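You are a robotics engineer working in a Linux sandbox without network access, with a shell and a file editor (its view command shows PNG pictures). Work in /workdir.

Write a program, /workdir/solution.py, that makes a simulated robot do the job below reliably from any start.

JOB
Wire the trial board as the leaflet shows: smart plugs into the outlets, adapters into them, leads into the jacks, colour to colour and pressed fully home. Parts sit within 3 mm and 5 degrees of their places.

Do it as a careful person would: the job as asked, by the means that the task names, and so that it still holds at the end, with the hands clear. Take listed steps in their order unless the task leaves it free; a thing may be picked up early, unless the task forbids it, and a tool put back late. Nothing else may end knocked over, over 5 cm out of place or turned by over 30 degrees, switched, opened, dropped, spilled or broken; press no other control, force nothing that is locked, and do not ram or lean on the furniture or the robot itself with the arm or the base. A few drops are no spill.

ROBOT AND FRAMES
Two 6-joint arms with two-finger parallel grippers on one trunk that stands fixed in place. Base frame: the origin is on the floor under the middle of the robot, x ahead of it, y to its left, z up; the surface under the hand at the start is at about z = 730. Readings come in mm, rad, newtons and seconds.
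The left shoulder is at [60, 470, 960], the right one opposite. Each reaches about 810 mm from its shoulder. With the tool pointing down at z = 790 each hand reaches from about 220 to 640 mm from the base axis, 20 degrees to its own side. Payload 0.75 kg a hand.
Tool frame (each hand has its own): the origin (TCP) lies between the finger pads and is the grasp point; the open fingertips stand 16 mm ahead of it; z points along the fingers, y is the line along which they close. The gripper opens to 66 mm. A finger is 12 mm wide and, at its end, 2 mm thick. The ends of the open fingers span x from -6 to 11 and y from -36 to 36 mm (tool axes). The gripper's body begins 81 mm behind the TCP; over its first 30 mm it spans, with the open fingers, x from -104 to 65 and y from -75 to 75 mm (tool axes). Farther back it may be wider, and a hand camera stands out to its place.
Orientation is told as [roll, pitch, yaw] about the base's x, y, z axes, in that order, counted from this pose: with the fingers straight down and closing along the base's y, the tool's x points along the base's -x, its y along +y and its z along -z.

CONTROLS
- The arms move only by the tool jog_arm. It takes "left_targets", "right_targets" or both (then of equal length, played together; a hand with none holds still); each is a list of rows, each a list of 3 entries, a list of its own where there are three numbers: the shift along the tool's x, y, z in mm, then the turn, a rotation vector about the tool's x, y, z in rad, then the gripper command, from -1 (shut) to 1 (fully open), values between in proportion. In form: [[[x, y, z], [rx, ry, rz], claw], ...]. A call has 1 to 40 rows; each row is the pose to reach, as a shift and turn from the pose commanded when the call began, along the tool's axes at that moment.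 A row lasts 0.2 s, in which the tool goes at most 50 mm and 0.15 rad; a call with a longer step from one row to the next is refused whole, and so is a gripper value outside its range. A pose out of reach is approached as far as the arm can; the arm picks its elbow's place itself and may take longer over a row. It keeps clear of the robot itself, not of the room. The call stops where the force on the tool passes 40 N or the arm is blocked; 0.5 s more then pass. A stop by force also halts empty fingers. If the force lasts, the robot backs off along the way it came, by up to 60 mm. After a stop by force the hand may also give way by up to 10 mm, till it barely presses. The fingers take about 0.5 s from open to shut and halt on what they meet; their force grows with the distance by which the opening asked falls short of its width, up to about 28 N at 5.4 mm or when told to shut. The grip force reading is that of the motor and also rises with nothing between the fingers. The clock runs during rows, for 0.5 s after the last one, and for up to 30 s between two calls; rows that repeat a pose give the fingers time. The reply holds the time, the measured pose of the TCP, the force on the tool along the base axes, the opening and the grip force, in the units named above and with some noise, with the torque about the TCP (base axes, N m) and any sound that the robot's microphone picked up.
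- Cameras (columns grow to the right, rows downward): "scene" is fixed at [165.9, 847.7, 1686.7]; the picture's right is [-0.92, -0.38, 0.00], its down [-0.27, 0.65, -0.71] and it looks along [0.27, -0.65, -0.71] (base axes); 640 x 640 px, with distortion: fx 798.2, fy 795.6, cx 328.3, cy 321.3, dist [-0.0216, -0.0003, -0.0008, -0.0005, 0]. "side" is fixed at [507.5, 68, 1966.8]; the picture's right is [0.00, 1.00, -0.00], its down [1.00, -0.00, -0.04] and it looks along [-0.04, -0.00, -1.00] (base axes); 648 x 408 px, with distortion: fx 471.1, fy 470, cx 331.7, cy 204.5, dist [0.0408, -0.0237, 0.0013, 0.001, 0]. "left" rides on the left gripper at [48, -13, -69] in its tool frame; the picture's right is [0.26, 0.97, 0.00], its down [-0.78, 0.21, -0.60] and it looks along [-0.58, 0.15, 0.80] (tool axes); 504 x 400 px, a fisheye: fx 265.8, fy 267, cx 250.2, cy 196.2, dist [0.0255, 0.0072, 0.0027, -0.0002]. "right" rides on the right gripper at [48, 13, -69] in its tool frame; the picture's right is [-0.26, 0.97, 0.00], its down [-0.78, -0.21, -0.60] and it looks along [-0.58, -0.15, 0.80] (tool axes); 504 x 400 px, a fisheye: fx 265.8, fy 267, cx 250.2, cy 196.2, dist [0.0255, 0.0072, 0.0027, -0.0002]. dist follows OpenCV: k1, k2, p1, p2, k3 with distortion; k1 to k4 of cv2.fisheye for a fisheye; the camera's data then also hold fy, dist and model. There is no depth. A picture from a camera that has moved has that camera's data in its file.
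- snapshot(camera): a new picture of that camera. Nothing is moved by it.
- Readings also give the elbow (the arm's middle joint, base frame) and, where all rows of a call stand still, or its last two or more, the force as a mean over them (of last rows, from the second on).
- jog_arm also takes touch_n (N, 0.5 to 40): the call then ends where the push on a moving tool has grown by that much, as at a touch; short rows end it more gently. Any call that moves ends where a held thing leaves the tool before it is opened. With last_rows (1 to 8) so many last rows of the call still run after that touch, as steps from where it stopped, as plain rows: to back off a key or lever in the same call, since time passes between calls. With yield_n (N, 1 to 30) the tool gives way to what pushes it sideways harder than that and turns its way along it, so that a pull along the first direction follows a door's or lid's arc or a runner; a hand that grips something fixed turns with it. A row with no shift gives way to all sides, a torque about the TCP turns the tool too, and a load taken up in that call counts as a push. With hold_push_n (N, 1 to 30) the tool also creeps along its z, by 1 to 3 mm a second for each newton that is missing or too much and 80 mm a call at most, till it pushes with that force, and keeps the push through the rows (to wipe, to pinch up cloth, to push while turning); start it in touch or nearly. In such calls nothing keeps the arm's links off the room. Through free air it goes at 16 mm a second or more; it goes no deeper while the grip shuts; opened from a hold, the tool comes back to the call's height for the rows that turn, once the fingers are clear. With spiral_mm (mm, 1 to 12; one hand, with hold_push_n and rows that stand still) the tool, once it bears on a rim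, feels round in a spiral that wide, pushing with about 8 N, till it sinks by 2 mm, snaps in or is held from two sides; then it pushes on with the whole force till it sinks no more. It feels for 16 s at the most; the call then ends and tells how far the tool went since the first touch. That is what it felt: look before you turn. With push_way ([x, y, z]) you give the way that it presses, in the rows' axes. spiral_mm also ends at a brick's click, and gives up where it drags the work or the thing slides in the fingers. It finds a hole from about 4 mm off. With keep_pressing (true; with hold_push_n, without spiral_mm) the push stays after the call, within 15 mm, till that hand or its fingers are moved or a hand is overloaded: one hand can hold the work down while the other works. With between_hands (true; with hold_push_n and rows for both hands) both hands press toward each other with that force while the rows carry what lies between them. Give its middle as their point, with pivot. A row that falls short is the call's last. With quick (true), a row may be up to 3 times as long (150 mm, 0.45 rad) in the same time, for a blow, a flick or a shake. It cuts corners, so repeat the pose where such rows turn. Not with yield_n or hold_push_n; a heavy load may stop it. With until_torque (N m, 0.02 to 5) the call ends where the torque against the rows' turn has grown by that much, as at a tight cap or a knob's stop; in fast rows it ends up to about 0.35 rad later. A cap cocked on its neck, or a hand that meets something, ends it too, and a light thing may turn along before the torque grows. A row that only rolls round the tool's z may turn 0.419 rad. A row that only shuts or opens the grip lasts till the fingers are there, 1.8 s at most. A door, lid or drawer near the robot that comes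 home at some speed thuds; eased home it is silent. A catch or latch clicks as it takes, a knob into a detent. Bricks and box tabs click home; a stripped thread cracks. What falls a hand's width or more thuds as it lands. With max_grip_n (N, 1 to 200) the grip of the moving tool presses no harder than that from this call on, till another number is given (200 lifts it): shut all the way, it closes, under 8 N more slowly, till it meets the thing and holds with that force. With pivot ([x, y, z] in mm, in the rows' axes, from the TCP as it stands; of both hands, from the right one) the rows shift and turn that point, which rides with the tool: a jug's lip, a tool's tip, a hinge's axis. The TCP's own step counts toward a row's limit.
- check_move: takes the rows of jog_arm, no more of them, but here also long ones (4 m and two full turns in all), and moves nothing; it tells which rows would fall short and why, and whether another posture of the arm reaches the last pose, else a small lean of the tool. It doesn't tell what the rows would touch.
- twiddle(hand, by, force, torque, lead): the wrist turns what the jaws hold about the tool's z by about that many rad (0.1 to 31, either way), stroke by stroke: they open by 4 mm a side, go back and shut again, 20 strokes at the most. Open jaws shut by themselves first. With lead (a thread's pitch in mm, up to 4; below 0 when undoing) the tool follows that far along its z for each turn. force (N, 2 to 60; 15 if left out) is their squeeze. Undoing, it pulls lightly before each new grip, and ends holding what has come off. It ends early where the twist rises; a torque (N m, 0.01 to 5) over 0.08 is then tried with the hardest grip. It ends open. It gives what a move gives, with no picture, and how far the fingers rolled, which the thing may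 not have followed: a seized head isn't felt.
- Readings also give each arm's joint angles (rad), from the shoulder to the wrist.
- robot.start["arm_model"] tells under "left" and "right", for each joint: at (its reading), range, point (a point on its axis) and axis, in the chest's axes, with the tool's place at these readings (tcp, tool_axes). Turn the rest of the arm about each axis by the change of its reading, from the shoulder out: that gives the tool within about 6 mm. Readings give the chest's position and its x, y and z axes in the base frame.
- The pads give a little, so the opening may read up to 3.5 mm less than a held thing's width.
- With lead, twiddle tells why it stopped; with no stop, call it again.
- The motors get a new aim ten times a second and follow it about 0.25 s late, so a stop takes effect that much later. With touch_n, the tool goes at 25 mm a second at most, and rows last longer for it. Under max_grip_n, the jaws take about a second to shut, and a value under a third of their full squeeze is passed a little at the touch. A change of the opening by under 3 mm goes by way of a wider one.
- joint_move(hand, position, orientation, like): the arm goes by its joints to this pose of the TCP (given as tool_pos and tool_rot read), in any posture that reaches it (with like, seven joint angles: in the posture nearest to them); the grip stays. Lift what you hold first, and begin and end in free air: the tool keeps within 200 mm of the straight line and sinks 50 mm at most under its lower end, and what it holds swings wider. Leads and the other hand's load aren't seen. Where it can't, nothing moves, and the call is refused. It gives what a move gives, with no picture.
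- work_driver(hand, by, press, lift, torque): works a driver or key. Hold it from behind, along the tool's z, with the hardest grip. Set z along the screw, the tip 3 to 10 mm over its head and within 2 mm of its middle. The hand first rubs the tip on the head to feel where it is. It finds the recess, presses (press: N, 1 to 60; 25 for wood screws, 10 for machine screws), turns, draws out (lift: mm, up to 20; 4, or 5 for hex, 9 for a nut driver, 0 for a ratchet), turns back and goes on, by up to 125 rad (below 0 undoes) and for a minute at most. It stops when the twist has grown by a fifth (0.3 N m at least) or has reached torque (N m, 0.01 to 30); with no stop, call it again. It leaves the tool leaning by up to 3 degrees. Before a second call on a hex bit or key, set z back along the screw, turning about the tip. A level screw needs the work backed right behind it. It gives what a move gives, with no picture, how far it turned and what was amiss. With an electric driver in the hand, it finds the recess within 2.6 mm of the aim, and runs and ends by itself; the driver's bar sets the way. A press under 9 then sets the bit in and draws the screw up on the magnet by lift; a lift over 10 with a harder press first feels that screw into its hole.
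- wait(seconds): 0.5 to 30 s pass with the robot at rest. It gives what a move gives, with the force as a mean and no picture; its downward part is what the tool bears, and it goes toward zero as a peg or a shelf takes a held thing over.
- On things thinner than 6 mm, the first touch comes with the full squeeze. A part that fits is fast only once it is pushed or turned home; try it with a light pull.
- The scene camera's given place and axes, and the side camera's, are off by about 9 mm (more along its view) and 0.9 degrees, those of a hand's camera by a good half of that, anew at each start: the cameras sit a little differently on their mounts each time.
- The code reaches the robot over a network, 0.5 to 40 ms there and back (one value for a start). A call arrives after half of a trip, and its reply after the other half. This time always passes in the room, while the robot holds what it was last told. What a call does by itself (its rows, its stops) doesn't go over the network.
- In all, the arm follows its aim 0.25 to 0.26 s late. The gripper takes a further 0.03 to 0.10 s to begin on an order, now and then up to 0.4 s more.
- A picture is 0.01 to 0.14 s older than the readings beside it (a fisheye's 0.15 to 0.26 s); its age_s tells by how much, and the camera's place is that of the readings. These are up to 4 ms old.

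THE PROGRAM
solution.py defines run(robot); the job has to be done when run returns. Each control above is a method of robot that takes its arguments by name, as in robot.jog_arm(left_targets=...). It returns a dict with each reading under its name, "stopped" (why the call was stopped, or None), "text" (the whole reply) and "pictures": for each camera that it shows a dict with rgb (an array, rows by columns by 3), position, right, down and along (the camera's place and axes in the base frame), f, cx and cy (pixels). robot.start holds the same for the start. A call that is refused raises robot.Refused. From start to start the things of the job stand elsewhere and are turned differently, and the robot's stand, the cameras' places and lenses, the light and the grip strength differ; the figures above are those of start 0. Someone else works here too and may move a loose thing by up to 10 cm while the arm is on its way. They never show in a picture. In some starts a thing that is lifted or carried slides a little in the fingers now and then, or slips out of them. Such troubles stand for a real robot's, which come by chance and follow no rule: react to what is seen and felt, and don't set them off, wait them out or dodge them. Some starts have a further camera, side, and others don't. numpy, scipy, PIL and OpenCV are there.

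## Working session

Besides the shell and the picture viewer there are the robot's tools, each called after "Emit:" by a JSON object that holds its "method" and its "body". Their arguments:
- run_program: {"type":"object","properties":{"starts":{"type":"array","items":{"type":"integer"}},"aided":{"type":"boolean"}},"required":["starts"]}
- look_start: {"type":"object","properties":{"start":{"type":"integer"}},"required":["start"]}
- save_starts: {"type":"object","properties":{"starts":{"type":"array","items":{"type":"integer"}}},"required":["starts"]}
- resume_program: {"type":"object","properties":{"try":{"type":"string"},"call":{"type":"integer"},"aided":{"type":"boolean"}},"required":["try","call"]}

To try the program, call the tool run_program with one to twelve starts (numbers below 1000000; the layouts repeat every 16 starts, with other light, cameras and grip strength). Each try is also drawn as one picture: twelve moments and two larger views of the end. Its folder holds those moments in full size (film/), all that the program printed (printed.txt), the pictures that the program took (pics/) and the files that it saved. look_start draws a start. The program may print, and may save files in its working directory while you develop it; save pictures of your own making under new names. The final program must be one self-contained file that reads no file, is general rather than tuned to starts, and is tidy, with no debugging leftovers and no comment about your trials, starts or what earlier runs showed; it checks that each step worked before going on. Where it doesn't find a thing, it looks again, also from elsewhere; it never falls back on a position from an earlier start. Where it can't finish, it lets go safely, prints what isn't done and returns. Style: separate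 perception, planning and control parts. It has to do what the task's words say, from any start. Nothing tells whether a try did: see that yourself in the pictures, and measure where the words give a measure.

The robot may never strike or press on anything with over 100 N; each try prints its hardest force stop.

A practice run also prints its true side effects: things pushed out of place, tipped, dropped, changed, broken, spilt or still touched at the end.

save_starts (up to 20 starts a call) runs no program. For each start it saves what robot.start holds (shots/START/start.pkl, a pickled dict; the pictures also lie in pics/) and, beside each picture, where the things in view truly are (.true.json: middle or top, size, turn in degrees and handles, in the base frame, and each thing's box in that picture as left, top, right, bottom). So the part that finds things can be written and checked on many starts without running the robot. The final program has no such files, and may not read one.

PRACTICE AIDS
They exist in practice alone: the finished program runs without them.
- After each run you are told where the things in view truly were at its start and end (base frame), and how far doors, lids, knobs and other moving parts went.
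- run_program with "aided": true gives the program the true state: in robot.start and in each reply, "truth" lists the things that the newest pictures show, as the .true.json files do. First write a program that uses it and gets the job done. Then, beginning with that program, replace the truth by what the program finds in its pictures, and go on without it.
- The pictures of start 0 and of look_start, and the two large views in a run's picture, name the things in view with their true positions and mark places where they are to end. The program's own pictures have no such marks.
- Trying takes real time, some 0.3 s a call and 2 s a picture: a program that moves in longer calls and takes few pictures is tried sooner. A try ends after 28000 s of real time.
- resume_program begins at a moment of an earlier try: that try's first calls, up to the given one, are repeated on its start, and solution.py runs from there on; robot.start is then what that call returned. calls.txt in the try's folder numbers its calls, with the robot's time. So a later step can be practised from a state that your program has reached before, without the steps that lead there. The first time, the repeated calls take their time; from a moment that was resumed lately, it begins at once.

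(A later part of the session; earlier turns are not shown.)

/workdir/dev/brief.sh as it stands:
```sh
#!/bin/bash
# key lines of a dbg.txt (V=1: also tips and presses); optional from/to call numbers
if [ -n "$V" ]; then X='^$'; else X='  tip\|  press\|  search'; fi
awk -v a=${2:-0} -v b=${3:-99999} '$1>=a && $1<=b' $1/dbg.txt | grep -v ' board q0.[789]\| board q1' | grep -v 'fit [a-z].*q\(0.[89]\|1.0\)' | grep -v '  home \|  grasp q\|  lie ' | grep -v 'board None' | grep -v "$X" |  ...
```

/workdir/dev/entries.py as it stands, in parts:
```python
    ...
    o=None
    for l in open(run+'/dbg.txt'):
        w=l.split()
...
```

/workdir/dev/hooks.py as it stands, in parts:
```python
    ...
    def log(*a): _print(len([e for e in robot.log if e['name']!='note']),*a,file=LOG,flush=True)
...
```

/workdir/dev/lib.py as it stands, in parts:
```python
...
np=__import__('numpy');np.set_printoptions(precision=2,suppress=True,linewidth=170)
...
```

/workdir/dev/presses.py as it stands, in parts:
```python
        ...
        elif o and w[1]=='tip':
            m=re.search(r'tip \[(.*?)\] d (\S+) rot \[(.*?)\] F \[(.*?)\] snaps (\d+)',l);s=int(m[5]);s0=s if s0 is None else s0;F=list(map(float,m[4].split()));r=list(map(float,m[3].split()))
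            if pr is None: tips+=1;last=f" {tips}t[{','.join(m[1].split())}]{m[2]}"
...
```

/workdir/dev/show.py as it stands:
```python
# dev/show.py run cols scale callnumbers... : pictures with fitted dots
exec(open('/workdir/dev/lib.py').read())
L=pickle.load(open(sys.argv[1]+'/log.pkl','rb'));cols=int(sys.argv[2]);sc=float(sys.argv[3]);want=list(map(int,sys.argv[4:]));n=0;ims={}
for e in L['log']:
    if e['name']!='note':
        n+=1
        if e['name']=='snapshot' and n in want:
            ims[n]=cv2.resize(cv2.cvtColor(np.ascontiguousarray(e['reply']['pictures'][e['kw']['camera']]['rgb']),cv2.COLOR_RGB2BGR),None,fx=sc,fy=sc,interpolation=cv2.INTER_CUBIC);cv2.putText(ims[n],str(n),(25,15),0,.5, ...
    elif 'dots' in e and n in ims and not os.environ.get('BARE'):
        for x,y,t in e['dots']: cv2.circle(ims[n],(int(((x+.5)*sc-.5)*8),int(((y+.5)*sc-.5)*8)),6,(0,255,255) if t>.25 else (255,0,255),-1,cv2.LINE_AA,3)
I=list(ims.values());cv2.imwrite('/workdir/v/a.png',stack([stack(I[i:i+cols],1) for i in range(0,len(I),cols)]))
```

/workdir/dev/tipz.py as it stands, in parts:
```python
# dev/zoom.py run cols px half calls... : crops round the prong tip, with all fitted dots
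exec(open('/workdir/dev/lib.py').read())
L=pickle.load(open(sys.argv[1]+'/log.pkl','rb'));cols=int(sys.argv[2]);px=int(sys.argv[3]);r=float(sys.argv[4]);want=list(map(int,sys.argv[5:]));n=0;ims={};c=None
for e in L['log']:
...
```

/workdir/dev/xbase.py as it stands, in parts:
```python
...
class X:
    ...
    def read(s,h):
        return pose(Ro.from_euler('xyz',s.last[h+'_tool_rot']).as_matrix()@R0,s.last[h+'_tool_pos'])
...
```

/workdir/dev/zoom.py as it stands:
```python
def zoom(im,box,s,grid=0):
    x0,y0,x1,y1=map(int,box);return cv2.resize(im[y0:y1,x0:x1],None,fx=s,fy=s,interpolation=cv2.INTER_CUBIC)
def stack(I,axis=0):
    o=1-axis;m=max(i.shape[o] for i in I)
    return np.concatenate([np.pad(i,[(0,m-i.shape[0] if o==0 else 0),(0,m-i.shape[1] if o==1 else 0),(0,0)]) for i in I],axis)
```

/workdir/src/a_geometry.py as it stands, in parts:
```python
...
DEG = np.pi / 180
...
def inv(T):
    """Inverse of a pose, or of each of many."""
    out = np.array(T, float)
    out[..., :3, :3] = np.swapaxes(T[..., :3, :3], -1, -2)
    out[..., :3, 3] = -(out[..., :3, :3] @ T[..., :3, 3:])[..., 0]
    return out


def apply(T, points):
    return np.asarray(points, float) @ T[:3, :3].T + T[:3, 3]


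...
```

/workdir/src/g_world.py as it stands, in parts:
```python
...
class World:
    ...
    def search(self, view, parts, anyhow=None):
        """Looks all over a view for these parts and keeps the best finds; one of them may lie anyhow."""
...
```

View /workdir/v/a.png

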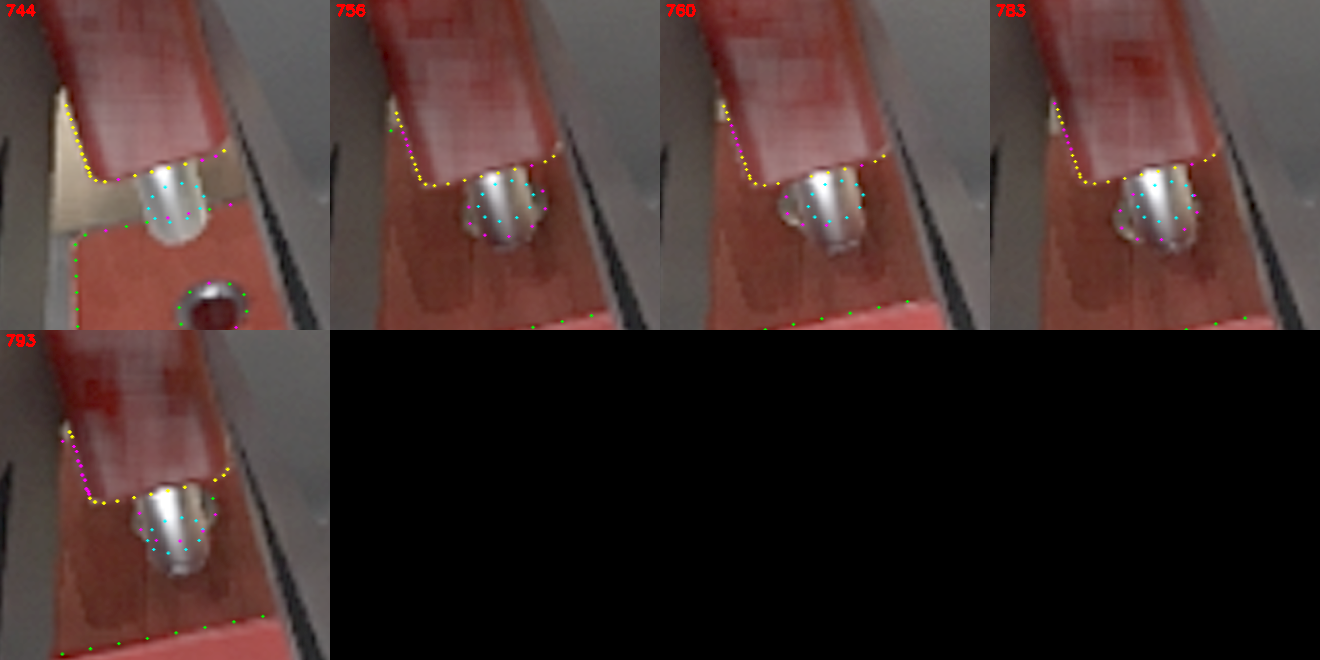

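```bash
cd /workdir && cat > dev/tipall.py <<'E'
import sys,subprocess,re,cv2,numpy as np
ims=[]
for run in sys.argv[1:]:
    L=[l.split() for l in open(run+'/dbg.txt')];calls=[];arm=False
    for w in L:
        if w[1]=='INSERT' and w[3]=='barrel': arm=True
        elif arm and w[1]=='tip': calls.append(w[0]);arm=False
    subprocess.run(['python3','dev/tipz.py',run,'3','210','30']+calls[:3]);im=cv2.imread('v/a.png');im=np.pad(im,[(0,0),(0,630-im.shape[1]),(0,0)]);cv2.putText(im,run[-2:],(150,15),0,.5,(0,255,255),2);ims.append(im)
if len(ims)%2: ims.append(ims[0]*0)
cv2.imwrite('v/a.png',np.concatenate([np.concatenate(ims[i:i+2],1) for i in range(0,len(ims),2)]))
E
python3 dev/tipall.py runs/016_* 2>&1 | tail -3; grep -h 'INSERT.*barrel' runs/016_*/dbg.txt | awk '{printf "%s %s; ",$1,substr($0,index($0,"grasp")+6)}' | sed 's/  */ /g'; sed -n 60,120p src/d_vision.py
```

```text
319 [ -0.4 -17.7 -0.3]; 366 [ 1. -4.9 -0.4]; 407 [ 0.3 -11.5 -0.5]; 329 [ 1.1 -24.3 -0.1]; 369 [ 0. -12.5 0.2]; 411 [ -0.2 -23.2 1.3]; 347 [ 0. -2.7 -0.1]; 388 [ 1. -17.4 0.5]; 391 [-0.5 -5.7 0. ]; 465 [-1. -3.4 0.7]; 491 [ 0.2 -13.7 -0.3]; 424 [ -0.2 -11.4 -0.4]; 404 [ -0.5 -16.4 -0.3]; 454 [ -1.8 -18.5 0.5]; 550 [ 0.4 -12.8 -0.3]; 376 [ -0.3 -15.3 0. ]; 420 [ -0.1 -21.3 -1.9]; 463 [ -0.2 -20.1 1.1]; 342 [ 13.8 -13.2 0.2]; 404 [ -1.2 -14.6 0.6]; 437 [-0.1 3. 1.3]; 382 [ -0.4 -16.3 0.2]; 425 [ -0.8 -14.9 1. ]; 476 [ -1.4 -17.2 -0. ]; 509 [ 0.2 -12.3 -0.2]; 556 [ 0. -12.7 -0.6]; 742 [ 1.3 -8.1 0.7]; 772 [ 1.5 -7.1 1.1]; 
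    def covered(self, camera, bodies):
        """The pixels that these bodies cover, with a little to spare."""
        rays = self.lens.coarse_rays()
        depth = cast_scene(bodies, camera[:3, 3], rays.reshape(-1, 3) @ camera[:3, :3].T)[0]
        covered = cv2.dilate(np.isfinite(depth).reshape(rays.shape[:2]).astype(np.uint8), np.ones((3, 3)))
        return cv2.resize(covered, self.hidden.shape[::-1], interpolation=cv2.INTER_NEAREST) > 0

    def hide(self, camera, bodies):
        """Marks the pixels that these bodies cover as telling nothing."""
        self.hidden |= self.covered(camera, bodies)
        self._evidence = None

    def sample(self, pixels):
        pixels = np.asarray(pixels, np.float32)
        flat = pixels.reshape(len(pixels), -1, 2)
        colours = cv2.remap(self.rgb, flat[..., 0], flat[..., 1], cv2.INTER_CUBIC, borderMode=cv2.BORDER_REPLICATE)
        return np.maximum(colours, 0).reshape(pixels.shape[:-1] + (3,))

    def expected(self, material, upward):
        shade = 0.68 + 0.32 * np.clip(upward, -0.5, 1)
        return look_features(np.minimum(LOOK_TABLE[material] * shade[..., None], self.ceiling))


def cast_scene(bodies, origin, rays):
    """First hit of each ray among (shape, pose) bodies: distance, body, solid, material, normal's z."""
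    count = len(rays)
    depth, body, solid = np.full(count, np.inf), np.full(count, -1), np.zeros(count, int)
    material, upward = np.full(count, UNKNOWN), np.ones(count)
    for index, (shape, T) in enumerate(bodies):
        d, s, n = shape.cast(apply(inv(T), origin), rays @ T[:3, :3])
        hit = d < depth
        depth[hit], body[hit], solid[hit] = d[hit], index, s[hit]
        material[hit], upward[hit] = shape.materials[s[hit]], n[hit] @ T[2, :3]
    return depth, body, solid, material, upward


class Outline:
    """The edge points of one body that a picture should show, with the looks on either side of them."""

    def __init__(self, photo, camera, bodies, index):
        shape, T = bodies[index]
        self.photo = photo
        lens = photo.lens
        view = inv(camera) @ T
        points = apply(view, shape.edge_points)
        steps = shape.edge_steps @ view[:3, :3].T
        pixels = lens.project(points)
        length = norm(lens.project(points + steps) - pixels)
        stride = np.clip(np.floor(2.0 / np.maximum(length, 1e-3)), 1, 4)
        keep = np.flatnonzero(lens.contains(pixels, 5) & (points[:, 2] > 0.3 * norm(points))
                              & (length > 0.1) & (np.arange(len(points)) % stride == 0))
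        ray = unit(points[keep])
        across = unit(np.cross(steps[keep], ray)) / lens.focal[0]
        offsets = np.array([-2.2, -0.4, 0.4, 2.2])
        rays = unit(ray + offsets[:, None, None] * across).reshape(-1, 3) @ camera[:3, :3].T
        depth, body, solid, material, upward = (a.reshape(4, -1) for a in cast_scene(bodies, camera[:3, 3], rays))
        looks = photo.expected(material, upward)
        own = (body[1:3] == index) & (solid[1:3] == shape.edge_owner[keep])
        in_sight = own.any(0) & (depth[1:3].max(0) > 0.995 * norm(points[keep]) - 0.5)
        contrast = norm((looks[2] - looks[1]) / LOOK_SPREAD)
```

View /workdir/v/a.png

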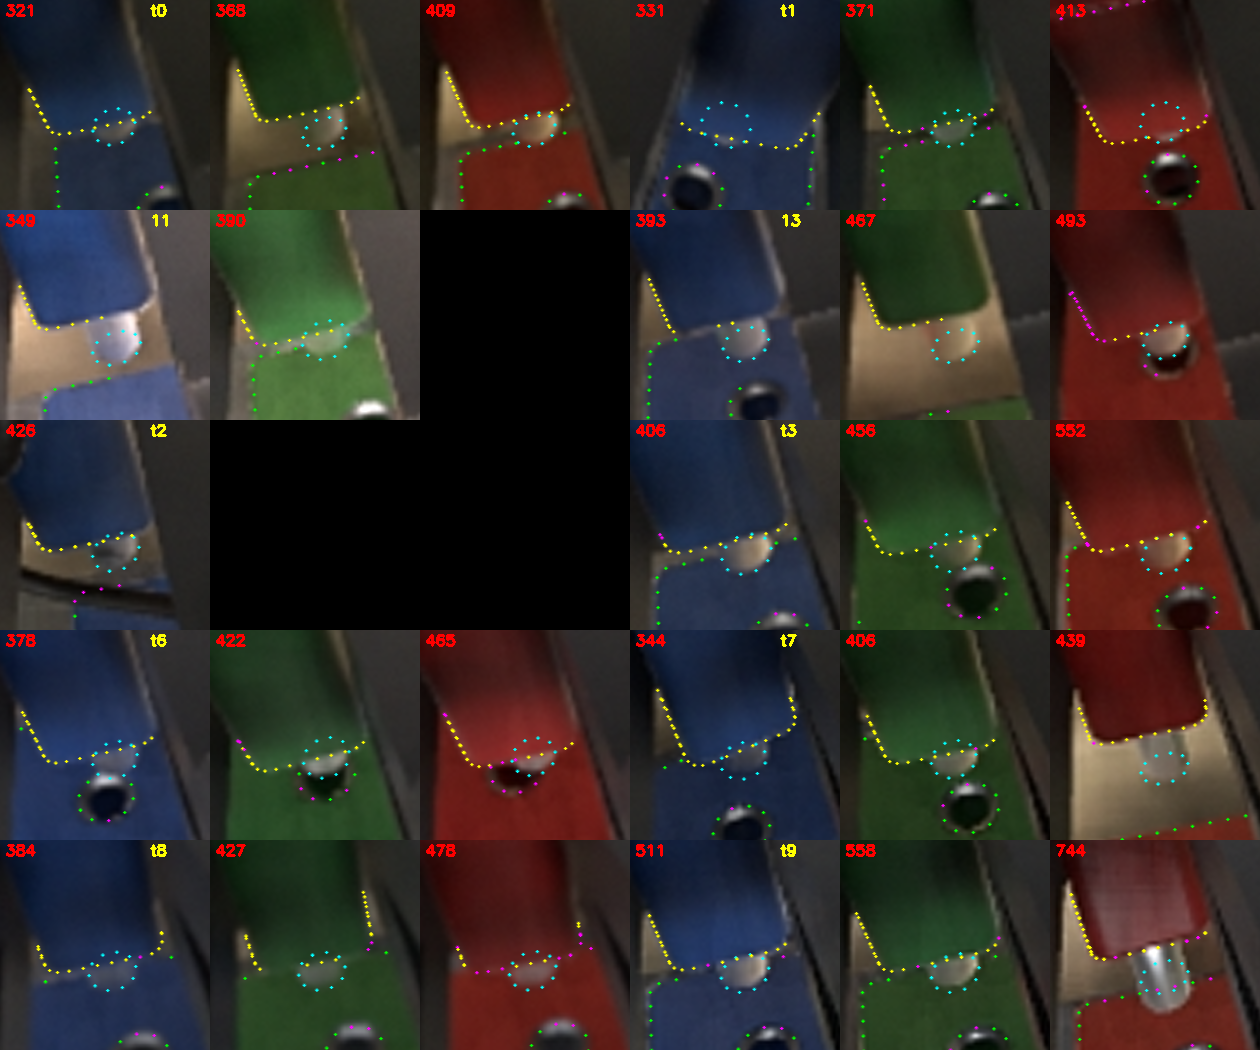

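```bash
cd /workdir && python3 dev/show.py runs/016_start11 2 1 409 414 2>&1 | tail -3; cp v/a.png v/b.png; python3 dev/show.py runs/016_start2 2 1 455 460 2>&1 | tail -3; python3 - <<'E'
import cv2,numpy as np
a,b=cv2.imread('/workdir/v/b.png'),cv2.imread('/workdir/v/a.png');w=max(a.shape[1],b.shape[1])
cv2.imwrite('/workdir/v/a.png',np.concatenate([np.pad(x,[(0,0),(0,w-x.shape[1]),(0,0)]) for x in (a,b)]))
E
awk '$1>=448 && $1<=460' runs/016_start2/dbg.txt | grep -v board | sed 's/  */ /g' | cut -c1-140;  awk '$1>=406 && $1<=414' runs/016_start11/dbg.txt | grep -v board | sed 's/  */ /g'| cut -c1-140
```

```text
448 search red bar q0.86 m12+ green b q0.98 m20+ 1s
448 PICK green barrel plug right at [371. -76.8 738. ] y156 up[0. 0.1 1. ] g[-10.4 0. 14.5] pitch -8
451 fit green barrel plug q0.99 n114 sup0.86 x8 d [-1.1 1.5 0.5] [11.2 5. 17.1] z738 roll19
451 PRINT the green barrel plug has moved
451 PICK green barrel plug right at [371.4 -78.6 738.1] y173 up[-0. 0.3 0.9] g[-10.4 0. 14.5] pitch -8
453 fit green barrel plug q0.99 n124 sup0.89 x4 d [ 0.5 -0.5 -0.1] [27.9 -0.3 -1.1] z738 roll47
455 home 2 [ 0.7 0.3 -0.8] 0.2 trim [ 5.4 -14.9 7.4 -3.7 -1. 7.8]
456 fit green barrel plug q0.99 n113 sup0.86 x4 d [ 0.2 1.7 -1.1] [-23.7 1.5 1.6] z736 roll-67
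460 fit green barrel plug q0.96 n57 sup0.86 x4 d [ 1.3 0.8 -0.3] [-7.6 1.9 -1. ] z758 roll17
460 grasp q0.96 [ 1.3 0.8 -0.3] [-7.6 1.9 -1. ]
460 PRINT no way to put down the green barrel plug
406 fit green barrel plug q1.00 n54 sup0.78 x1 d [-0.6 0.2 -0.2] [-1.3 -0.2 0.1] z770 roll-1
406 lie green barrel plug [ 0.8 -0.2 -0.5] [-1.3 0.1 -0.3]
406 SEAT green barrel plug [ 0.8 -0.2 -0.5] [-1.3 0.1 -0.3] seated snapped
406 LOCATE red barrel plug
409 search red bar q0.96 m17+ 0s
409 PRINT no way to grasp the red barrel plug
409 LOCATE red barrel plug
412 search red bar q0.54 m2 2s
414 search red bar q0.88 m39+ 3s
414 PRINT no way to grasp the red barrel plug
414 LOCATE red barrel plug
```

View /workdir/v/a.png

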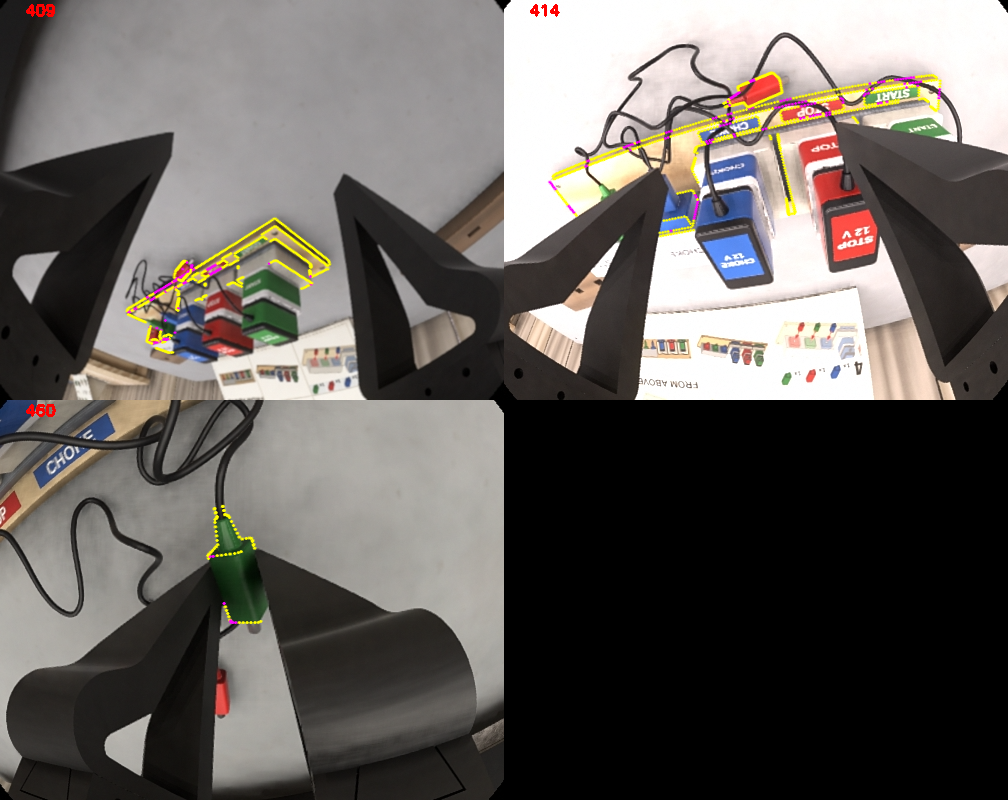

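```bash
cd /workdir && cat > dev/picks.py <<'E'
import sys,re
for run in sys.argv[1:]:
    o=run.split('start')[1]+':';last=None
    for l in open(run+'/dbg.txt'):
        w=l.split();N=lambda s:','.join(str(round(float(x))) for x in s.split()[:2])
        if w[1]=='PICK':
            name=w[2][0]+w[3][0].upper();m=re.search(r'(left|right) at \[(.*?)\] y(\S+) up\[(.*?)\]',l);up=float(m[4].split()[0])
            if name!=last: o+=' '+name+('\n   '*0)
            o+=(f"{m[1][0].upper()}{N(m[2])}/{m[3]}{'^%.1f'%up if abs(up)>.15 else ''}" if name[1]=='B' else m[1][0].upper());last=name
        elif w[1]=='PUT_DOWN': o+='_' if last[1]!='B' or float(w[-1])<12.6 else '~'
        elif w[1]=='INSERT': o+='>'
        elif w[1]=='LAY_ASIDE': o+='A'*(o[-1]!='!' or o[-2]!='A')
        elif w[1]=='SEAT': o+='' if 'seated snapped' in l else '?'
        elif w[1]=='PRINT' and 'one:' not in l: o+='#' if ' N ' in l else '!'*(o[-1]!='!')
    print(o[:420])
E
python3 dev/picks.py runs/016_*
```

```text
0: bSR> rSR_L> gSR_L> bAL_R> rAL> gAL> bBL346,201/111_L281,58/110_R282,59/108> gBL345,330/-119!L333,214/73_R299,10/9> rBR327,130/81!R246,-16/161>
1: bSR_L>?L> rSR_L> gSR_L> bAL> rAL> gAL> bBL356,242/144~L284,97/80~L339,-40/-25> gBL356,401/101_R306,-5/-37^-0.2> rBL310,280/174_R278,58/126>
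11: bSR> rSR_L># gSR_L> bAL!L> rAL!L> gAL!L> bBL367,142/93_R304,6/51> gBL331,298/112_R285,54/105>!
13: bSR> rSR_L>#?L> gSR_L>?L> bAL>#?R> rAL>?L> gAL>?L> bBL360,169/96_R300,20/54> gBL378,334/88_R310,22/14~R315,-29/-12!AR309,-112/-46> rBR319,106/79>
2: bSR> rSR_L> gSR_L># bAL_R>!AR> rAL> gAL>!>!>!AL>! bBL352,142/152~R345,-104/136^-0.2~R405,-116/9> gBR371,-77/156!R371,-79/173!A!
3: bSR> rSR_L>#?L> gSR_L> bAL!L_R> rAL!L>?L> gAL!L> bBL417,147/80_R303,16/70> gBL381,19/129_R282,10/131> rBL420,232/65_R305,16/55~R304,-56/82!R305,-50/109~R302,15/52!R304,22/94^0.2~R289,54/108> gAL>
6: bSR># rSR_L>#?L>#? gSR_L> bAL_R> rAL>?L> gAL> bBL328,163/135_R292,54/91> gBL343,352/73!L337,330/95_R311,-1/-15> rBL340,268/108!L374,248/90_R307,4/1>
7: bSR> rSR_L># gSR_L> bAL_R> rAL># gAL>?L> bBL429,134/70~R300,69/85> gBL369,178/39_R298,16/29^-0.2_R314,-58/4> rBR309,43/111> gAL>
8: bSR># rSR_L>#?L> gSR_L> bAL_R> rAL>?L> gAL>?L> bBL410,212/92_R314,12/-3> gBL363,287/63_R307,-6/-20> rBL354,211/91_R307,-2/-5>
9: bSR> rSR_L>?L> gSR_L!R_!_!_!AR_L!L>!>!>!AL> bAL_R> rAL> gAL> bBL299,99/-170_R308,-1/-7> gBL352,296/86_R308,-5/-21> rBL350,202/93_R303,6/29^-0.2_R289,-77/-121~R292,-93/-80!AR283,-106/120~R303,6/19~R305,-24/40~R304,-56/67^-0.2~R303,-24/46~R302,-56/73~R306,-60/54^-0.5!R303,-57/74^-0.5>!>!
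```

```bash
cd /workdir && python3 dev/presses.py runs/016_* | grep '40N\|42 N\|NOT\|NO SN' | cut -c1-260; echo; python3 dev/presses.py runs/016_start0 runs/016_start1 | grep -v B | cut -c1-200
```

```text
t1 bSl: 5t[0.1,-0.]-4.6 |13:4.3 F17 |18:4.0 F19 |23:3.8 F21 r-0,-1 |28:2.0 F24 r-1,-3 |30:1.9 F25 r-1,-3 |33:1.8 F29 r-0,-2 |33:1.7 F28 r-0,-2 => [-0.3 -0.1 1.6] [-0.2 -2.1 -0.3] seated NO SNAP
11 rSl: 3t[0.,-0.]-4.5 |13:4.4 F16 |18:4.1 F20 |23:2.6 F21 |27:1.1 F23 r-0,-1! |30:0.9 F24 |34:0.8 F27 <40N> => [-0.1 0.2 0.3] [-0.3 -0.2 0. ]
13 rSl: 5t[-0.1,0.]-4.2 |13:4.6 F18 |17:4.3 F18 |23:3.2 F21 r-1,-4 |27:3.1 F24 r-0,-4 |29:3.0 F24 r-0,-4 |33:2.9 F24 r-0,-4 <40N> => [-0.6 0. 2.9] [-0.1 -4.1 -0.2] NOT SEATED NO SNAP
13 gSl: 6t[-0.3,0.2]-3.7 |13:4.8 F17 |18:4.4 F20 |22:3.8 F22 r-0,-3 |27:3.0 F24 r-0,-4 |28:2.7 F24 r-0,-4 |33:2.6 F27 r-0,-3 |34:2.5 F25 r-0,-3 => [-0.4 -0. 2.4] [-0.1 -3.4 -0.4] NOT SEATED NO SNAP
13 bAl: 4t[-0.5,-0.4]-2.0 |13:3.6 F14 r-0,-6 |20:3.6 F19 r-1,-6 |25:3.3 F24 r-1,-5 |28:3.3 F22 r-1,-5 <40N> => [-1.7 -0. 3.4] [-0. -4.7 -0.6] NOT SEATED NO SNAP
13 rAl: 3t[1.,0.]-2.4 |13:4.0 F17 r-0,-6 |18:4.1 F19 r-0,-6 |23:4.0 F22 r-1,-6 |28:4.0 F23 r-0,-6 |31:3.9 F23 r-0,-6 |36:3.9 F27 r-0,-6 => [-0.8 -1.2 4.5] [ 1. -4.8 0. ] NOT SEATED NO SNAP
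13 gAl: 4t[0.4,-0.7]-2.1 |13:4.6 F19 |16:3.1 F16 r-1,-2 |24:2.4 F20 r-1,-3 |29:2.0 F22 r-1,-2! |33:2.1 F24 r-1,-2 |37:2.0 F27 r-0,-2 => [-0.1 -1.5 2. ] [ 1.6 -0.7 -0.5] NOT SEATED snapped
t2 gSl: 6t[0.3,-0.3]-3.4 |13:3.0 F16 |18:1.8 F18! |24:1.4 F23 <40N> => [-0.3 -0.1 0.1] [-0.3 0.4 -0.1]
t3 rSl: 6t[-0.2,0.]-4.2 |13:4.5 F17 |18:3.4 F21 |22:2.6 F20 r-0,-1 |27:2.4 F22 r-1,-3 |31:2.4 F24 r-1,-3 |35:2.3 F26 r-1,-3 |37:2.1 F29 r-1,-3 <pose is now the measured one> => [-0.3 0.3 1.9] [-0.5 -2.9 -0.1] NOT SEATED NO SNAP
t3 rAl: 13t[0.3,-0.4]-2.3 |13:4.6 F15 r-1,-2 |19:4.0 F17 r-1,-6 |26:4.1 F22 r-1,-6 |30:4.1 F27 r-0,-7 |29:4.3 F26 r-0,-7 |32:4.4 F26 r-0,-7 => [-1.6 0.3 4.5] [-0.2 -6.6 -0.4] NOT SEATED NO SNAP
t6 bSr: 6t[-0.2,-0.5]-3.0 |13:4.8 F18 |17:4.2 F19 |23:1.8 F20 r1,-2 |28:1.5 F23 r1,-2 |31:1.4 F24 r0,-2 |35:1.3 F29 r0,-2 |35:1.1 F29 r0,-2! <40N> => [-0.2 -0. 0.8] [ 0.4 -1.3 0. ]
t6 rSl: 5t[-0.2,-0.]-4.4 |13:4.2 F18 |17:3.9 F18 |23:3.7 F22 r-0,-2 |27:2.3 F22 r-0,-3 |31:2.2 F26 r-0,-3 |34:2.2 F27 r-0,-3 |35:2.2 F29 r-0,-3 <40N> => [-0.3 0.1 1.2] [-0.1 -1.9 -0.2] seated NO SNAP
t6 rSl: 1t[0.1,0.]-14.7 |13:0.6 F14 |19:0.4 F18 <40N> => [-0.1 0.1 -0. ] [-0.3 0.3 0.3] seated NO SNAP
t6 rAl: 3t[0.1,0.4]-2.4 |13:3.1 F15 r-1,-4 |19:2.8 F18 r-1,-4 |25:2.8 F21 r-0,-4 |30:2.8 F30 r-1,-4 |28:2.8 F27 r-0,-4 |30:2.8 F28 r-0,-4 => [-0.5 0.2 2.9] [-0.5 -4.2 -0.3] NOT SEATED NO SNAP
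t7 rSl: 6t[-0.1,-0.]-4.0 |13:4.0 F16 |19:1.5 F18! <40N> => [-0.2 0.1 0.3] [-0.5 0.2 0.2]
t7 rAl: 6t[-0.3,-0.3]-2.8 |13:4.9 F17 |18:4.4 F18 |23:2.3 F22 r-1,-3 |27:1.5 F23 r-1,-2 |30:1.3 F25 r-1,-2! |34:1.2 F27 <40N> => [-0.4 0.6 0.5] [-0.8 0.3 -0.3]
t7 gAl: 6t[0.6,-0.4]-2.6 |13:5.0 F18 r-1,-1 |17:3.4 F17 r-0,-5 |23:3.1 F20 r-1,-4 |29:3.0 F29 r-0,-4 |27:3.2 F23 r-0,-4 |32:3.1 F27 r-0,-4 => [ 0.2 -0.1 3. ] [-0.3 -4.6 -0.3] NOT SEATED NO SNAP
t8 bSr: 5t[0.1,0.1]-4.4 |13:3.8 F16 |19:3.0 F20 |23:2.2 F20 |29:1.1 F23 r0,-2! |32:0.9 F26 r1,-1 |35:0.7 F27 <40N> => [-0.1 -0.1 0.3] [ 0.4 -0.5 -0. ]
t8 rSl: 7t[0.1,-0.1]-4.5 |13:4.7 F16 |18:4.4 F18 |24:2.7 F21 r-1,-3 |29:2.4 F22 r-1,-3 |32:2.2 F26 r-1,-3 |36:2.1 F28 r-1,-3 |36:2.1 F30 r-0,-3 <40N> => [-0.4 0.2 1.7] [-0.1 -2.6 0. ] NOT SEATED NO SNAP
t8 rAl: 3t[0.3,0.]-2.7 |13:2.9 F15 r-0,-2 |19:1.9 F18 r-0,-3 |25:1.9 F24 r-1,-3 |28:1.9 F26 r-0,-3 |28:1.9 F28 r-0,-3 |29:1.9 F26 r-0,-3 => [-1.2 0.4 2.1] [-0. -2.5 -0.2] NOT SEATED NO SNAP
t8 gAl: 6t[0.1,-0.4]-2.4 |13:4.1 F16 r-0,-3 |18:3.7 F18 r-0,-6 |24:3.7 F23 r-0,-6 |28:3.8 F24 r-0,-6 |30:3.9 F26 r-0,-6 |33:4.0 F31 r-0,-7 => [-1.3 0.1 4.1] [-0.1 -6. -0.2] NOT SEATED NO SNAP
t9 rSl: 5t[0.,-0.]-4.4 |13:5.0 F18 |17:4.6 F19 |23:4.1 F22 r-1,-1 |27:3.0 F26 r-0,-4 |28:3.0 F25 r-0,-4 |31:2.8 F25 r-0,-4 |34:2.6 F28 r-0,-3 => [-0.2 -0. 1.6] [-0.3 -2.4 -0.5] seated NO SNAP

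t0 bSr: 4t[0.3,-0.]-5.0 |13:3.8 F18 |17:3.7 F20 |21:1.5 F19 |28:0.8 F24! |30:0.6 F25 => [-0.1 -0. 0.4] [ 0.3 -0.4 -0.2]
t0 rSl: 6t[1.2,-0.8]-2.0 |13:4.3 F17 |17:1.2 F17! |24:0.3 F22 => [-0.1 0.1 0.3] [-0.3 0.3 0.1]
t0 gSl: 4t[-0.2,0.1]-4.6 |13:4.1 F18 |17:2.7 F18 |23:1.4 F21! |28:1.4 F21 |32:1.3 F25 => [-0.3 0.1 1.2] [-0.2 -0.9 0.2]
t0 bAr: 4t[1.3,-0.4]-2.4 |13:2.4 F16 |18:0.4 F16! => [-0.4 -0.3 0.4] [ 0.6 0.5 -0.3]
t0 rAl: 5t[0.,-0.3]-2.6 |13:4.1 F16 |18:3.3 F18 |24:1.2 F21 r-1,-2! |29:0.6 F23 => [-0.4 0.7 0.6] [-1. 0.3 0.3]
t0 gAl: 6t[0.6,-0.1]-1.9 |13:3.6 F15 |19:1.4 F16! |26:0.6 F25 => [-0.3 0.6 0.8] [-1.2 -0.1 0.5]
t1 bSl: 5t[0.1,-0.]-4.6 |13:4.3 F17 |18:4.0 F19 |23:3.8 F21 r-0,-1 |28:2.0 F24 r-1,-3 |30:1.9 F25 r-1,-3 |33:1.8 F29 r-0,-2 |33:1.7 F28 r-0,-2 => [-0.3 -0.1 1.6] [-0.2 -2.1 -0.3] seated NO SNAP
t1 bSl: 1t[0.3,0.2]-14.7 |13:0.2 F16! => [ 0.3 -0.1 0.2] [0.2 0.2 0.6]
t1 rSl: 4t[-0.1,-0.1]-4.2 |13:4.6 F20 |16:4.2 F18 |21:4.1 F21 |26:1.8 F22 r-0,-2 |29:1.7 F24 r-0,-2 |33:1.6 F26 r-0,-2! |36:1.6 F28 r-0,-2 => [-0.3 0. 1. ] [-0.4 -1.2 -0. ]
t1 gSl: 3t[0.2,-0.2]-3.6 |13:4.2 F19 |16:3.9 F20 |20:0.4 F20! => [-0. -0.3 0.1] [-0. -0. -0.]
t1 bAl: 6t[1.,-0.]-3.0 |13:4.0 F18 |17:2.1 F17 r-0,-1 |24:1.1 F21 r-0,-2! |29:0.9 F23 r-1,-1 |32:0.7 F26 => [-0.4 0.6 0.5] [-1.1 -0.1 -0.3]
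t1 rAl: 3t[1.,-0.2]-1.7 |13:4.2 F18 |17:1.9 F15 |25:0.9 F21 r-1,-1! |29:0.8 F20 r-1,-1 => [-0.3 0.9 0.9] [-1. -0.4 -0.2]
t1 gAl: 4t[0.5,-0.4]-2.7 |13:2.4 F16 |18:1.0 F16! |26:0.4 F20 => [-0.1 0.1 0.4] [-0.5 0. -0. ]
```

```bash
cd /workdir && cat > dev/tilts.py <<'E'
exec(open('/workdir/dev/lib.py').read())
import re
rows=[]
for run in sys.argv[1:]:
    L=pickle.load(open(run+'/log.pkl','rb'));n=0;G={}
    for e in L['log']:
        if e['name']!='note': n+=1
        elif e.get('held') and 'view' in e: G[n]=inv(e['camera']@e['view'])@e['tool']
    o=None
    for l in open(run+'/dbg.txt'):
        w=l.split()
        if w[1]=='INSERT': o=dict(name=w[2][0]+w[3][0].upper()+(w[5] if w[3]!='adapter' else w[4])[0],P=[],T=[]) if w[3]!='barrel' else None;pr=0
        elif o and w[1]=='press': pr=1
        elif o and w[1]=='tip':
            m=re.search(r'tip \[(.*?)\] d (\S+) rot \[(.*?)\] F \[(.*?)\] snaps (\d+)',l);(o['P'] if pr else o['T']).append((int(w[0]),float(m[2]),np.array(m[3].split(),float),np.array(m[4].split(),float)))
        elif o and w[1] in('SEAT','PICK','LOCATE'):
            if len(o['T'])>1 and len(o['P'])>1:
                g=G[o['T'][-1][0]];p=apply(g,np.array([3.7,0,14.]));P=o['P'];k=min(2,len(P)-1)
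                rows.append((o['name'][1:],p[0],f"{run.split('start')[1]:>2} {o['name']} tip x{p[0]:.0f} z{p[2]:.0f} pitch{np.arctan2(g[0,2],-g[2,2])/DEG:.0f} tilt{min(q[2][1] for q in P):.1f} n{len(P)} F0{o['T'][-1][3][:2].round()} F{P[k][3].round()}"))
            o=None
for r in sorted(rows): print(r[2].replace('. ',' ').replace('.]',']').replace('  ',' '))
E
timeout 280 python3 dev/tilts.py runs/016_* 2>&1 | tail -62
```

```text
 8 gAl tip x-12 z16 pitch31 tilt-6.7 n6 F0[ 1 -2] F[ 4 -1 23]
 3 rAl tip x-12 z12 pitch30 tilt-7.2 n6 F0[ 1 -2] F[ 2 7 22]
13 rAl tip x-12 z11 pitch23 tilt-6.3 n6 F0[ 4 -3] F[-5 8 22]
 8 rAl tip x-12 z16 pitch38 tilt-3.0 n6 F0[-4 4] F[ 3 4 24]
 6 rAl tip x-12 z11 pitch23 tilt-4.5 n6 F0[-0 -1] F[-6 9 21]
11 bAl tip x-11 z12 pitch37 tilt-0.9 n2 F0[ 5 -9] F[ 6 -7 18]
 7 gAl tip x-11 z12 pitch15 tilt-4.9 n6 F0[ 5 -5] F[-8 9 20]
11 rAl tip x-10 z13 pitch23 tilt-1.6 n6 F0[-0 -1] F[-1 8 20]
13 bAl tip x-9 z13 pitch37 tilt-5.7 n4 F0[-2 5] F[ 13 -15 24]
 6 gAl tip x0 z9 pitch15 tilt-0.5 n2 F0[ 1 -0] F[-3 3 17]
11 gAl tip x1 z11 pitch15 tilt-0.6 n3 F0[ 5 -4] F[-3 5 20]
 1 bAl tip x1 z10 pitch30 tilt-1.5 n5 F0[ 1 -1] F[ 4 2 21]
 1 gAl tip x1 z11 pitch16 tilt-0.7 n3 F0[ 0 -1] F[ 5 -2 20]
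 7 rAl tip x1 z9 pitch30 tilt-3.1 n6 F0[ 5 -6] F[ 6 -4 22]
 9 gAl tip x1 z10 pitch22 tilt-2.8 n6 F0[ 2 -4] F[ 3 -1 21]
13 gAl tip x2 z10 pitch23 tilt-3.4 n6 F0[ 1 -1] F[-0 3 20]
 0 gAl tip x2 z9 pitch23 tilt-0.4 n3 F0[ 2 -4] F[ 16 -14 25]
 0 rAl tip x2 z10 pitch30 tilt-1.7 n4 F0[ 2 -3] F[-1 7 21]
 9 rAl tip x2 z10 pitch30 tilt-3.6 n6 F0[ 4 -5] F[-2 10 22]
 3 gAl tip x2 z11 pitch23 tilt-2.4 n5 F0[ 2 -4] F[ 6 -0 22]
 2 rAl tip x3 z11 pitch30 tilt-0.5 n3 F0[-2 2] F[12 -7 23]
 1 rAl tip x3 z10 pitch23 tilt-1.4 n4 F0[ 3 -2] F[12 -8 21]
 0 bAr tip x1 z9 pitch30 tilt-0.2 n2 F0[-4 -5] F[ 1 -2 16]
 3 bAr tip x1 z11 pitch30 tilt-0.4 n3 F0[-4 -6] F[ 9 4 23]
 9 bAr tip x2 z10 pitch31 tilt-0.2 n2 F0[0 1] F[14 18 21]
 7 bAr tip x2 z12 pitch30 tilt-0.1 n2 F0[-2 -0] F[-1 -3 17]
 8 bAr tip x4 z10 pitch30 tilt-0.2 n3 F0[3 8] F[ 6 5 22]
 6 bAr tip x4 z11 pitch30 tilt-0.1 n2 F0[-12 -14] F[ 2 -2 16]
13 gSl tip x-1 z11 pitch8 tilt-4.1 n7 F0[0 0] F[-2 2 22]
 3 gSl tip x-1 z12 pitch0 tilt0.0 n3 F0[-8 8] F[ 0 3 22]
 2 gSl tip x-1 z11 pitch8 tilt-0.5 n3 F0[ 2 -0] F[-8 8 23]
 9 gSl tip x-0 z12 pitch1 tilt-0.6 n2 F0[-1 2] F[-12  9 15]
 1 gSl tip x0 z12 pitch0 tilt-0.5 n3 F0[2 0] F[-6 5 20]
 6 gSl tip x0 z12 pitch22 tilt-0.2 n3 F0[-9 10] F[10 -6 22]
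 7 gSl tip x1 z13 pitch8 tilt-0.3 n2 F0[-17 14] F[-2 2 18]
 8 rSl tip x1 z11 pitch22 tilt-2.9 n7 F0[ 3 -5] F[ 7 -3 21]
13 rSl tip x1 z11 pitch22 tilt-4.3 n6 F0[-9 11] F[-5 8 21]
 0 gSl tip x1 z12 pitch15 tilt-1.0 n5 F0[-4 4] F[ 1 -0 21]
 2 rSl tip x2 z11 pitch22 tilt-1.9 n7 F0[ 4 -4] F[-3 8 20]
 0 rSl tip x2 z12 pitch22 tilt0.2 n3 F0[ 1 -2] F[ 2 2 22]
 6 rSl tip x2 z13 pitch23 tilt-2.9 n7 F0[ 5 -5] F[-4 10 22]
11 gSl tip x2 z11 pitch22 tilt-1.7 n7 F0[ 2 -3] F[ 2 1 19]
 1 bSl tip x2 z10 pitch30 tilt-2.7 n7 F0[0 2] F[ 2 5 21]
 7 rSl tip x2 z12 pitch22 tilt-0.5 n2 F0[-5 7] F[-5 10 18]
 9 rSl tip x2 z11 pitch22 tilt-4.0 n7 F0[ 1 -2] F[-0 6 22]
 1 rSl tip x2 z13 pitch15 tilt-2.2 n7 F0[ 3 -2] F[-0 1 21]
11 rSl tip x3 z11 pitch23 tilt-1.1 n6 F0[ 2 -2] F[ 5 -1 21]
 3 rSl tip x3 z13 pitch22 tilt-3.2 n7 F0[ 2 -3] F[ 9 -6 20]
 8 gSl tip x3 z11 pitch-3 tilt-0.1 n2 F0[ 5 -4] F[-12 11 18]
 3 bSr tip x2 z12 pitch15 tilt-0.6 n3 F0[-2 -1] F[ 1 -1 19]
 6 bSr tip x2 z12 pitch22 tilt-2.0 n7 F0[-7 -9] F[-3 -7 20]
13 bSr tip x2 z12 pitch23 tilt-2.0 n7 F0[1 2] F[ 8 7 21]
 9 bSr tip x2 z11 pitch15 tilt-0.9 n3 F0[4 4] F[ 9 9 23]
 8 bSr tip x2 z12 pitch22 tilt-1.6 n6 F0[3 4] F[ 3 -1 20]
 0 bSr tip x2 z12 pitch30 tilt-1.0 n5 F0[3 4] F[ 0 -6 19]
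11 bSr tip x2 z12 pitch23 tilt-1.1 n6 F0[2 3] F[ 8 8 21]
 2 bSr tip x3 z12 pitch15 tilt-0.1 n3 F0[6 7] F[19 19 24]
 7 bSr tip x3 z13 pitch30 tilt-0.7 n3 F0[-2 -1] F[-4 -9 22]
```

```bash
cd /workdir && for s in 0 1 2 3 6 7 8 9 11 13; do echo -n "== $s: "; grep PRINT runs/016_start$s/dbg.txt | grep -v 'one:\| N (' | awk '!(seen[substr($0,index($0,"PRINT"))]++>2)' | sed 's/PRINT //;s/ smart plug/S/;s/ adapter/A/;s/ barrel plug/B/;s/; the comm.*//;s/the //g' | awk -v s=$s '!(s==2 && $1>459) && !(s==9 && $1>600) && !(s==11 && $1>405)' | tr '\n' ';'; echo; done; dev/brief.sh runs/016_start3 568 600; dev/brief.sh runs/016_start7 462 500
```

```text
== 0: 340 greenB is not where it was;389 redB is not where it was;
== 1: 
== 2: 226 blueA does not enter its socket;228 a pose is out of right arm's reach;230 a pose is out of right arm's reach;327 board is not to be seen;334 board is not to be seen;341 board is not to be seen;451 greenB has moved;
== 3: 194 blueA has moved;254 redA has moved;341 greenA has moved;511 redB has moved;527 redB has moved;
== 6: 395 greenB has moved;439 redB has moved;
== 7: 
== 8: 
== 9: 146 greenS is not where it was;157 no way to grasp greenS;178 greenS is not to be seen in hand;182 greenS is not to be seen in hand;186 greenS is not to be seen in hand;216 greenS is not where it was;286 board is not to be seen;290 board is not to be seen;294 board is not to be seen;
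== 11: 169 blueA has moved;237 redA has moved;282 greenA has moved;
== 13: 445 no way to put down greenB;447 no way to put down greenB;449 no way to put down greenB;
573 PICK greenA left at [496.2 101.8 808.1] y1 pitch 15
581 INSERT greenA left gap 30.0 grasp [-0.2 -15.2 0.]
588 SEAT greenA [0.7 0.1 0.2] [-0.3 -0.6 0.4] seated snapped
588 INSPECT 
595 PRINT Done: all nine plugs are seated.
467 INSERT greenA left gap 30.2 grasp [-1.2 -15.8 0.1]
484 SEAT greenA [0.9 0.1 0.7] [-0.4 -0.3 0.] seated snapped
484 INSPECT 
491 PRINT Done: all nine plugs are seated.
```

```bash
cd /workdir && f(){ awk -v a=$2 -v b=$3 '$1>=a && $1<=b' runs/016_start$1/dbg.txt | grep -v ' home' | sed 's/  */ /g;s/ smart plug/S/;s/ adapter/A/;s/ barrel plug/B/;s/\[ /[/g' | cut -c1-130; }; f 11 165 172 | grep -v board; echo; f 3 568 573; echo; f 7 455 482 | grep -v 'grasp q\|board q' | head -30; echo; f 2 320 334;  echo; V=1 dev/brief.sh runs/016_start2 196 232 | grep -v press | cut -c1-90
```

```text
167 fit greenS q1.00 n233 sup0.38 x1 d [0.1 -0.1 -0.2] [0.2 -0. 0. ] z771 roll-0
167 lie greenS [-0.3 0.2 1. ] [-0.1 -1.1 0. ]
167 SEAT greenS [-0.3 0.2 1. ] [-0.1 -1.1 0. ] seated snapped
167 PICK blueA left at [662. 277.2 749.1] y19 up[-0. 0. 1.] g[-14.5 0. 26.2] pitch 38
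169 fit blueA q0.99 n265 sup0.87 x2 d [-8.4 -38.2 3.3] [-1.3 -0.7 -4. ] z752 roll-0
169 PRINT the blueA has moved
169 PICK blueA left at [666.6 238.3 751.7] y15 up[-0. -0. 1.] g[-14.5 0. 26.2] pitch 38
171 fit blueA q0.99 n269 sup0.75 x1 d [-0.1 -0.3 0.1] [-0.5 -0. -0.1] z752 roll-1

568 board q0.83 n316 s1
568 board q0.84 n316 s1
568 fit blueB q0.91 n57 sup0.81 x1 d [0.5 0.4 0. ] [2.7 -0.1 -0.4] z770 roll0
568 lie blueB [1.2 -0.1 -1.1] [0.2 -0.2 -0.9]
568 fit redB q0.96 n55 sup0.86 x1 d [0.7 -0.6 0.3] [-1.2 0.6 1.2] z770 roll-2
568 lie redB [1. -0.9 -0.6] [-1.9 0.9 1.5]
568 fit greenB q0.91 n51 sup0.84 x1 d [0.4 -0.1 -0. ] [0.9 -0.1 -0. ] z770 roll-2
568 lie greenB [1.2 -0.6 -1.1] [-1.8 -0.3 -0.4]
571 board q0.84 n263 s4
571 board q0.84 n263 s3
571 fit blueA q0.88 n222 sup0.63 x1 d [-0.3 0.2 -0.4] [-0.1 -0.1 0.3] z806 roll0
571 lie blueA [-0.3 0.1 -0.2] [0.2 0.2 0.1]
571 fit redA q0.97 n274 sup0.72 x1 d [-0.4 -0.9 0.1] [1. 0. -0.1] z807 roll-0
571 lie redA [-0.4 0.3 0.8] [-0.3 -0.6 -0.1]
571 fit greenA q0.96 n248 sup0.64 x1 d [0.2 -1.4 0. ] [1.6 0.3 4. ] z807 roll1
571 lie greenA [0.1 -0.8 0.7] [0.7 -0.2 4.1]
573 board q0.97 n71 s1
573 board q0.97 n71 s1
573 fit greenA q0.95 n271 sup0.80 x1 d [0.7 -0.9 -0.1] [1.6 -0.1 4.3] z808 roll1
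573 lie greenA [0.7 -0.3 0.6] [0.7 -0.6 4.4]
573 PICK greenA left at [496.2 101.8 808.1] y1 up[0. -0. 1.] g[0.8 0. 24.5] pitch 15

455 fit blueB q0.95 n48 sup0.86 x1 d [0.9 0.5 -0. ] [5.3 -0.2 0.4] z769 roll11
455 lie blueB [1.4 0.5 -1.5] [11.3 -0.6 -0.3]
455 fit redB q0.97 n47 sup0.82 x1 d [1. -0.6 0.3] [-2.9 -0.1 0.1] z770 roll-3
455 lie redB [0.8 -0.7 -0.5] [-2.5 -0.5 0. ]
455 fit greenB q1.00 n38 sup0.82 x1 d [0.6 0.2 -0. ] [0.6 0.1 0.2] z770 roll-1
455 lie greenB [0.8 -0.2 -0.4] [-1. 0.4 -0.3]
458 fit blueA q0.91 n231 sup0.63 x1 d [-0.1 0.1 -0. ] [0.2 0.5 0.2] z808 roll1
458 lie blueA [-0.5 -0.2 0.5] [1. 0.7 -0.3]
458 fit redA q0.99 n271 sup0.73 x1 d [-0.3 -0.1 0.2] [0. 0.3 0. ] z808 roll-1
458 lie redA [-0.7 0.5 0.7] [-0.8 0.6 -0.2]
458 fit greenA q0.89 n250 sup0.62 x1 d [-3.2 0.1 3.8] [1.6 -6. 1.7] z812 roll1
458 lie greenA [-2.8 -0. 4.4] [1.4 -6.7 1.9]
460 fit greenA q0.96 n239 sup0.57 x2 d [-3.5 -0.4 4.3] [1. -6.1 2.2] z812 roll1
460 lie greenA [-3. -0.6 4.9] [0.8 -6.9 2.5]
460 PICK greenA left at [506.5 94. 808.2] y0 up[0. -0. 1.] g[0.8 0. 24.5] pitch 15
462 fit greenA q0.97 n217 sup0.52 x2 d [-4.1 -0.7 3.9] [0.9 -5.3 2.1] z812 roll1
464 fit greenA q0.93 n253 sup0.79 x1 d [-0.2 0.1 0.4] [-0.1 0.1 0.2] z812 roll1
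467 fit greenA q0.93 n239 sup0.78 x1 d [0.5 -0.8 0.2] [0.7 0.4 0. ] z813 roll1
467 INSERT greenA left gap 30.2 grasp [-1.2 -15.8 0.1]
468 tip [-2.4 -1.1] d -8.6 rot [1.3 -5.5 2.4] F [-11.1 10.6 2.2] snaps 4
468 press 13
470 tip [-0.3 0.1] d -9.7 rot [-0.4 -1.1 0.4] F [-10.4 9.8 15.6] snaps 4
470 press 19
472 tip [-0.3 0.4] d -12.6 rot [-0.7 -1.2 0.4] F [-7.4 8.4 18.1] snaps 4
472 press 25
474 tip [-0.2 0.7] d -12.8 rot [-0.8 -1. 0.7] F [-8.6 7.8 21.2] snaps 4
474 press 29
476 tip [-0.3 0.6] d -12.7 rot [-1.1 -1. 0.3] F [-7.7 7.9 25.7] snaps 4
476 press 30
478 tip [-0.3 0.7] d -12.7 rot [-1. -0.9 0.1] F [-10. 9.2 26.6] snaps 4

323 fit greenA q0.98 n264 sup0.76 x1 d [1.2 -0.1 0.3] [-0.1 0.2 -0.2] z779 roll-0
323 grasp q0.98 [1.2 -0.1 0.3] [-0.1 0.2 -0.2]
325 INSERT greenA left gap 29.7 grasp [-0.2 -22.9 0. ]
327 grasp q0.98 [-0.1 0.1 -0. ] [0.2 0. -0. ]
327 board None
327 PRINT the board is not to be seen
332 INSERT greenA left gap 29.7 grasp [-0.4 -23. 0.1]
334 grasp q0.98 [-0. 0. -0.] [0. 0. 0.]
334 board None
334 PRINT the board is not to be seen

198 tip [0.1 -0.3] d 2.0 rot [0.1 -0.1 0.] F [4.1 6. 3.5] snaps 1
200 tip [0.7 0.] d -1.3 rot [0.3 -0.3 -0.] F [2.1 3.9 5.1] snaps 1
204 tip [0 -0.9] d 0.4 rot [-0.1 0.1 0.3] F [5.1 7. 2.5] snaps 1
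206 tip [-0.3 -0.1] d 2.4 rot [0.1 -0.1 0.1] F [5. 7.7 2.2] snaps 1
208 tip [0.7 -0.] d -1.1 rot [0.3 -0.2 -0.] F [2.1 1.9 4.8] snaps 1
212 tip [-0.5 -0.6] d 3.7 rot [-0.3 -0.1 0.1] F [5.1 6.3 2.4] snaps 1
214 tip [0.9 2.2] d 2.2 rot [0.6 -0.8 0.1] F [1.5 4.3 8.3] snaps 1
218 tip [-1.6 -1.4] d 1.6 rot [-0.2 0 0.1] F [2.1 5.9 2.7] snaps 1
220 tip [0.8 -0.7] d -0.1 rot [0.5 -0.2 0.1] F [3.9 7.2 4.8] snaps 1
224 tip [-1. -0.5] d 4.1 rot [0 -0.4 0.1] F [6.3 7.4 2.1] snaps 1
226 tip [1. 0.4] d -0.1 rot [0.7 -0.9 -0.] F [4.2 4.9 6.6] snaps 1
226 PRINT the blueA does not enter its socket
228 PRINT a pose is out of the right arm's reach
230 PRINT a pose is out of the right arm's reach
232 LAY_ASIDE 
```

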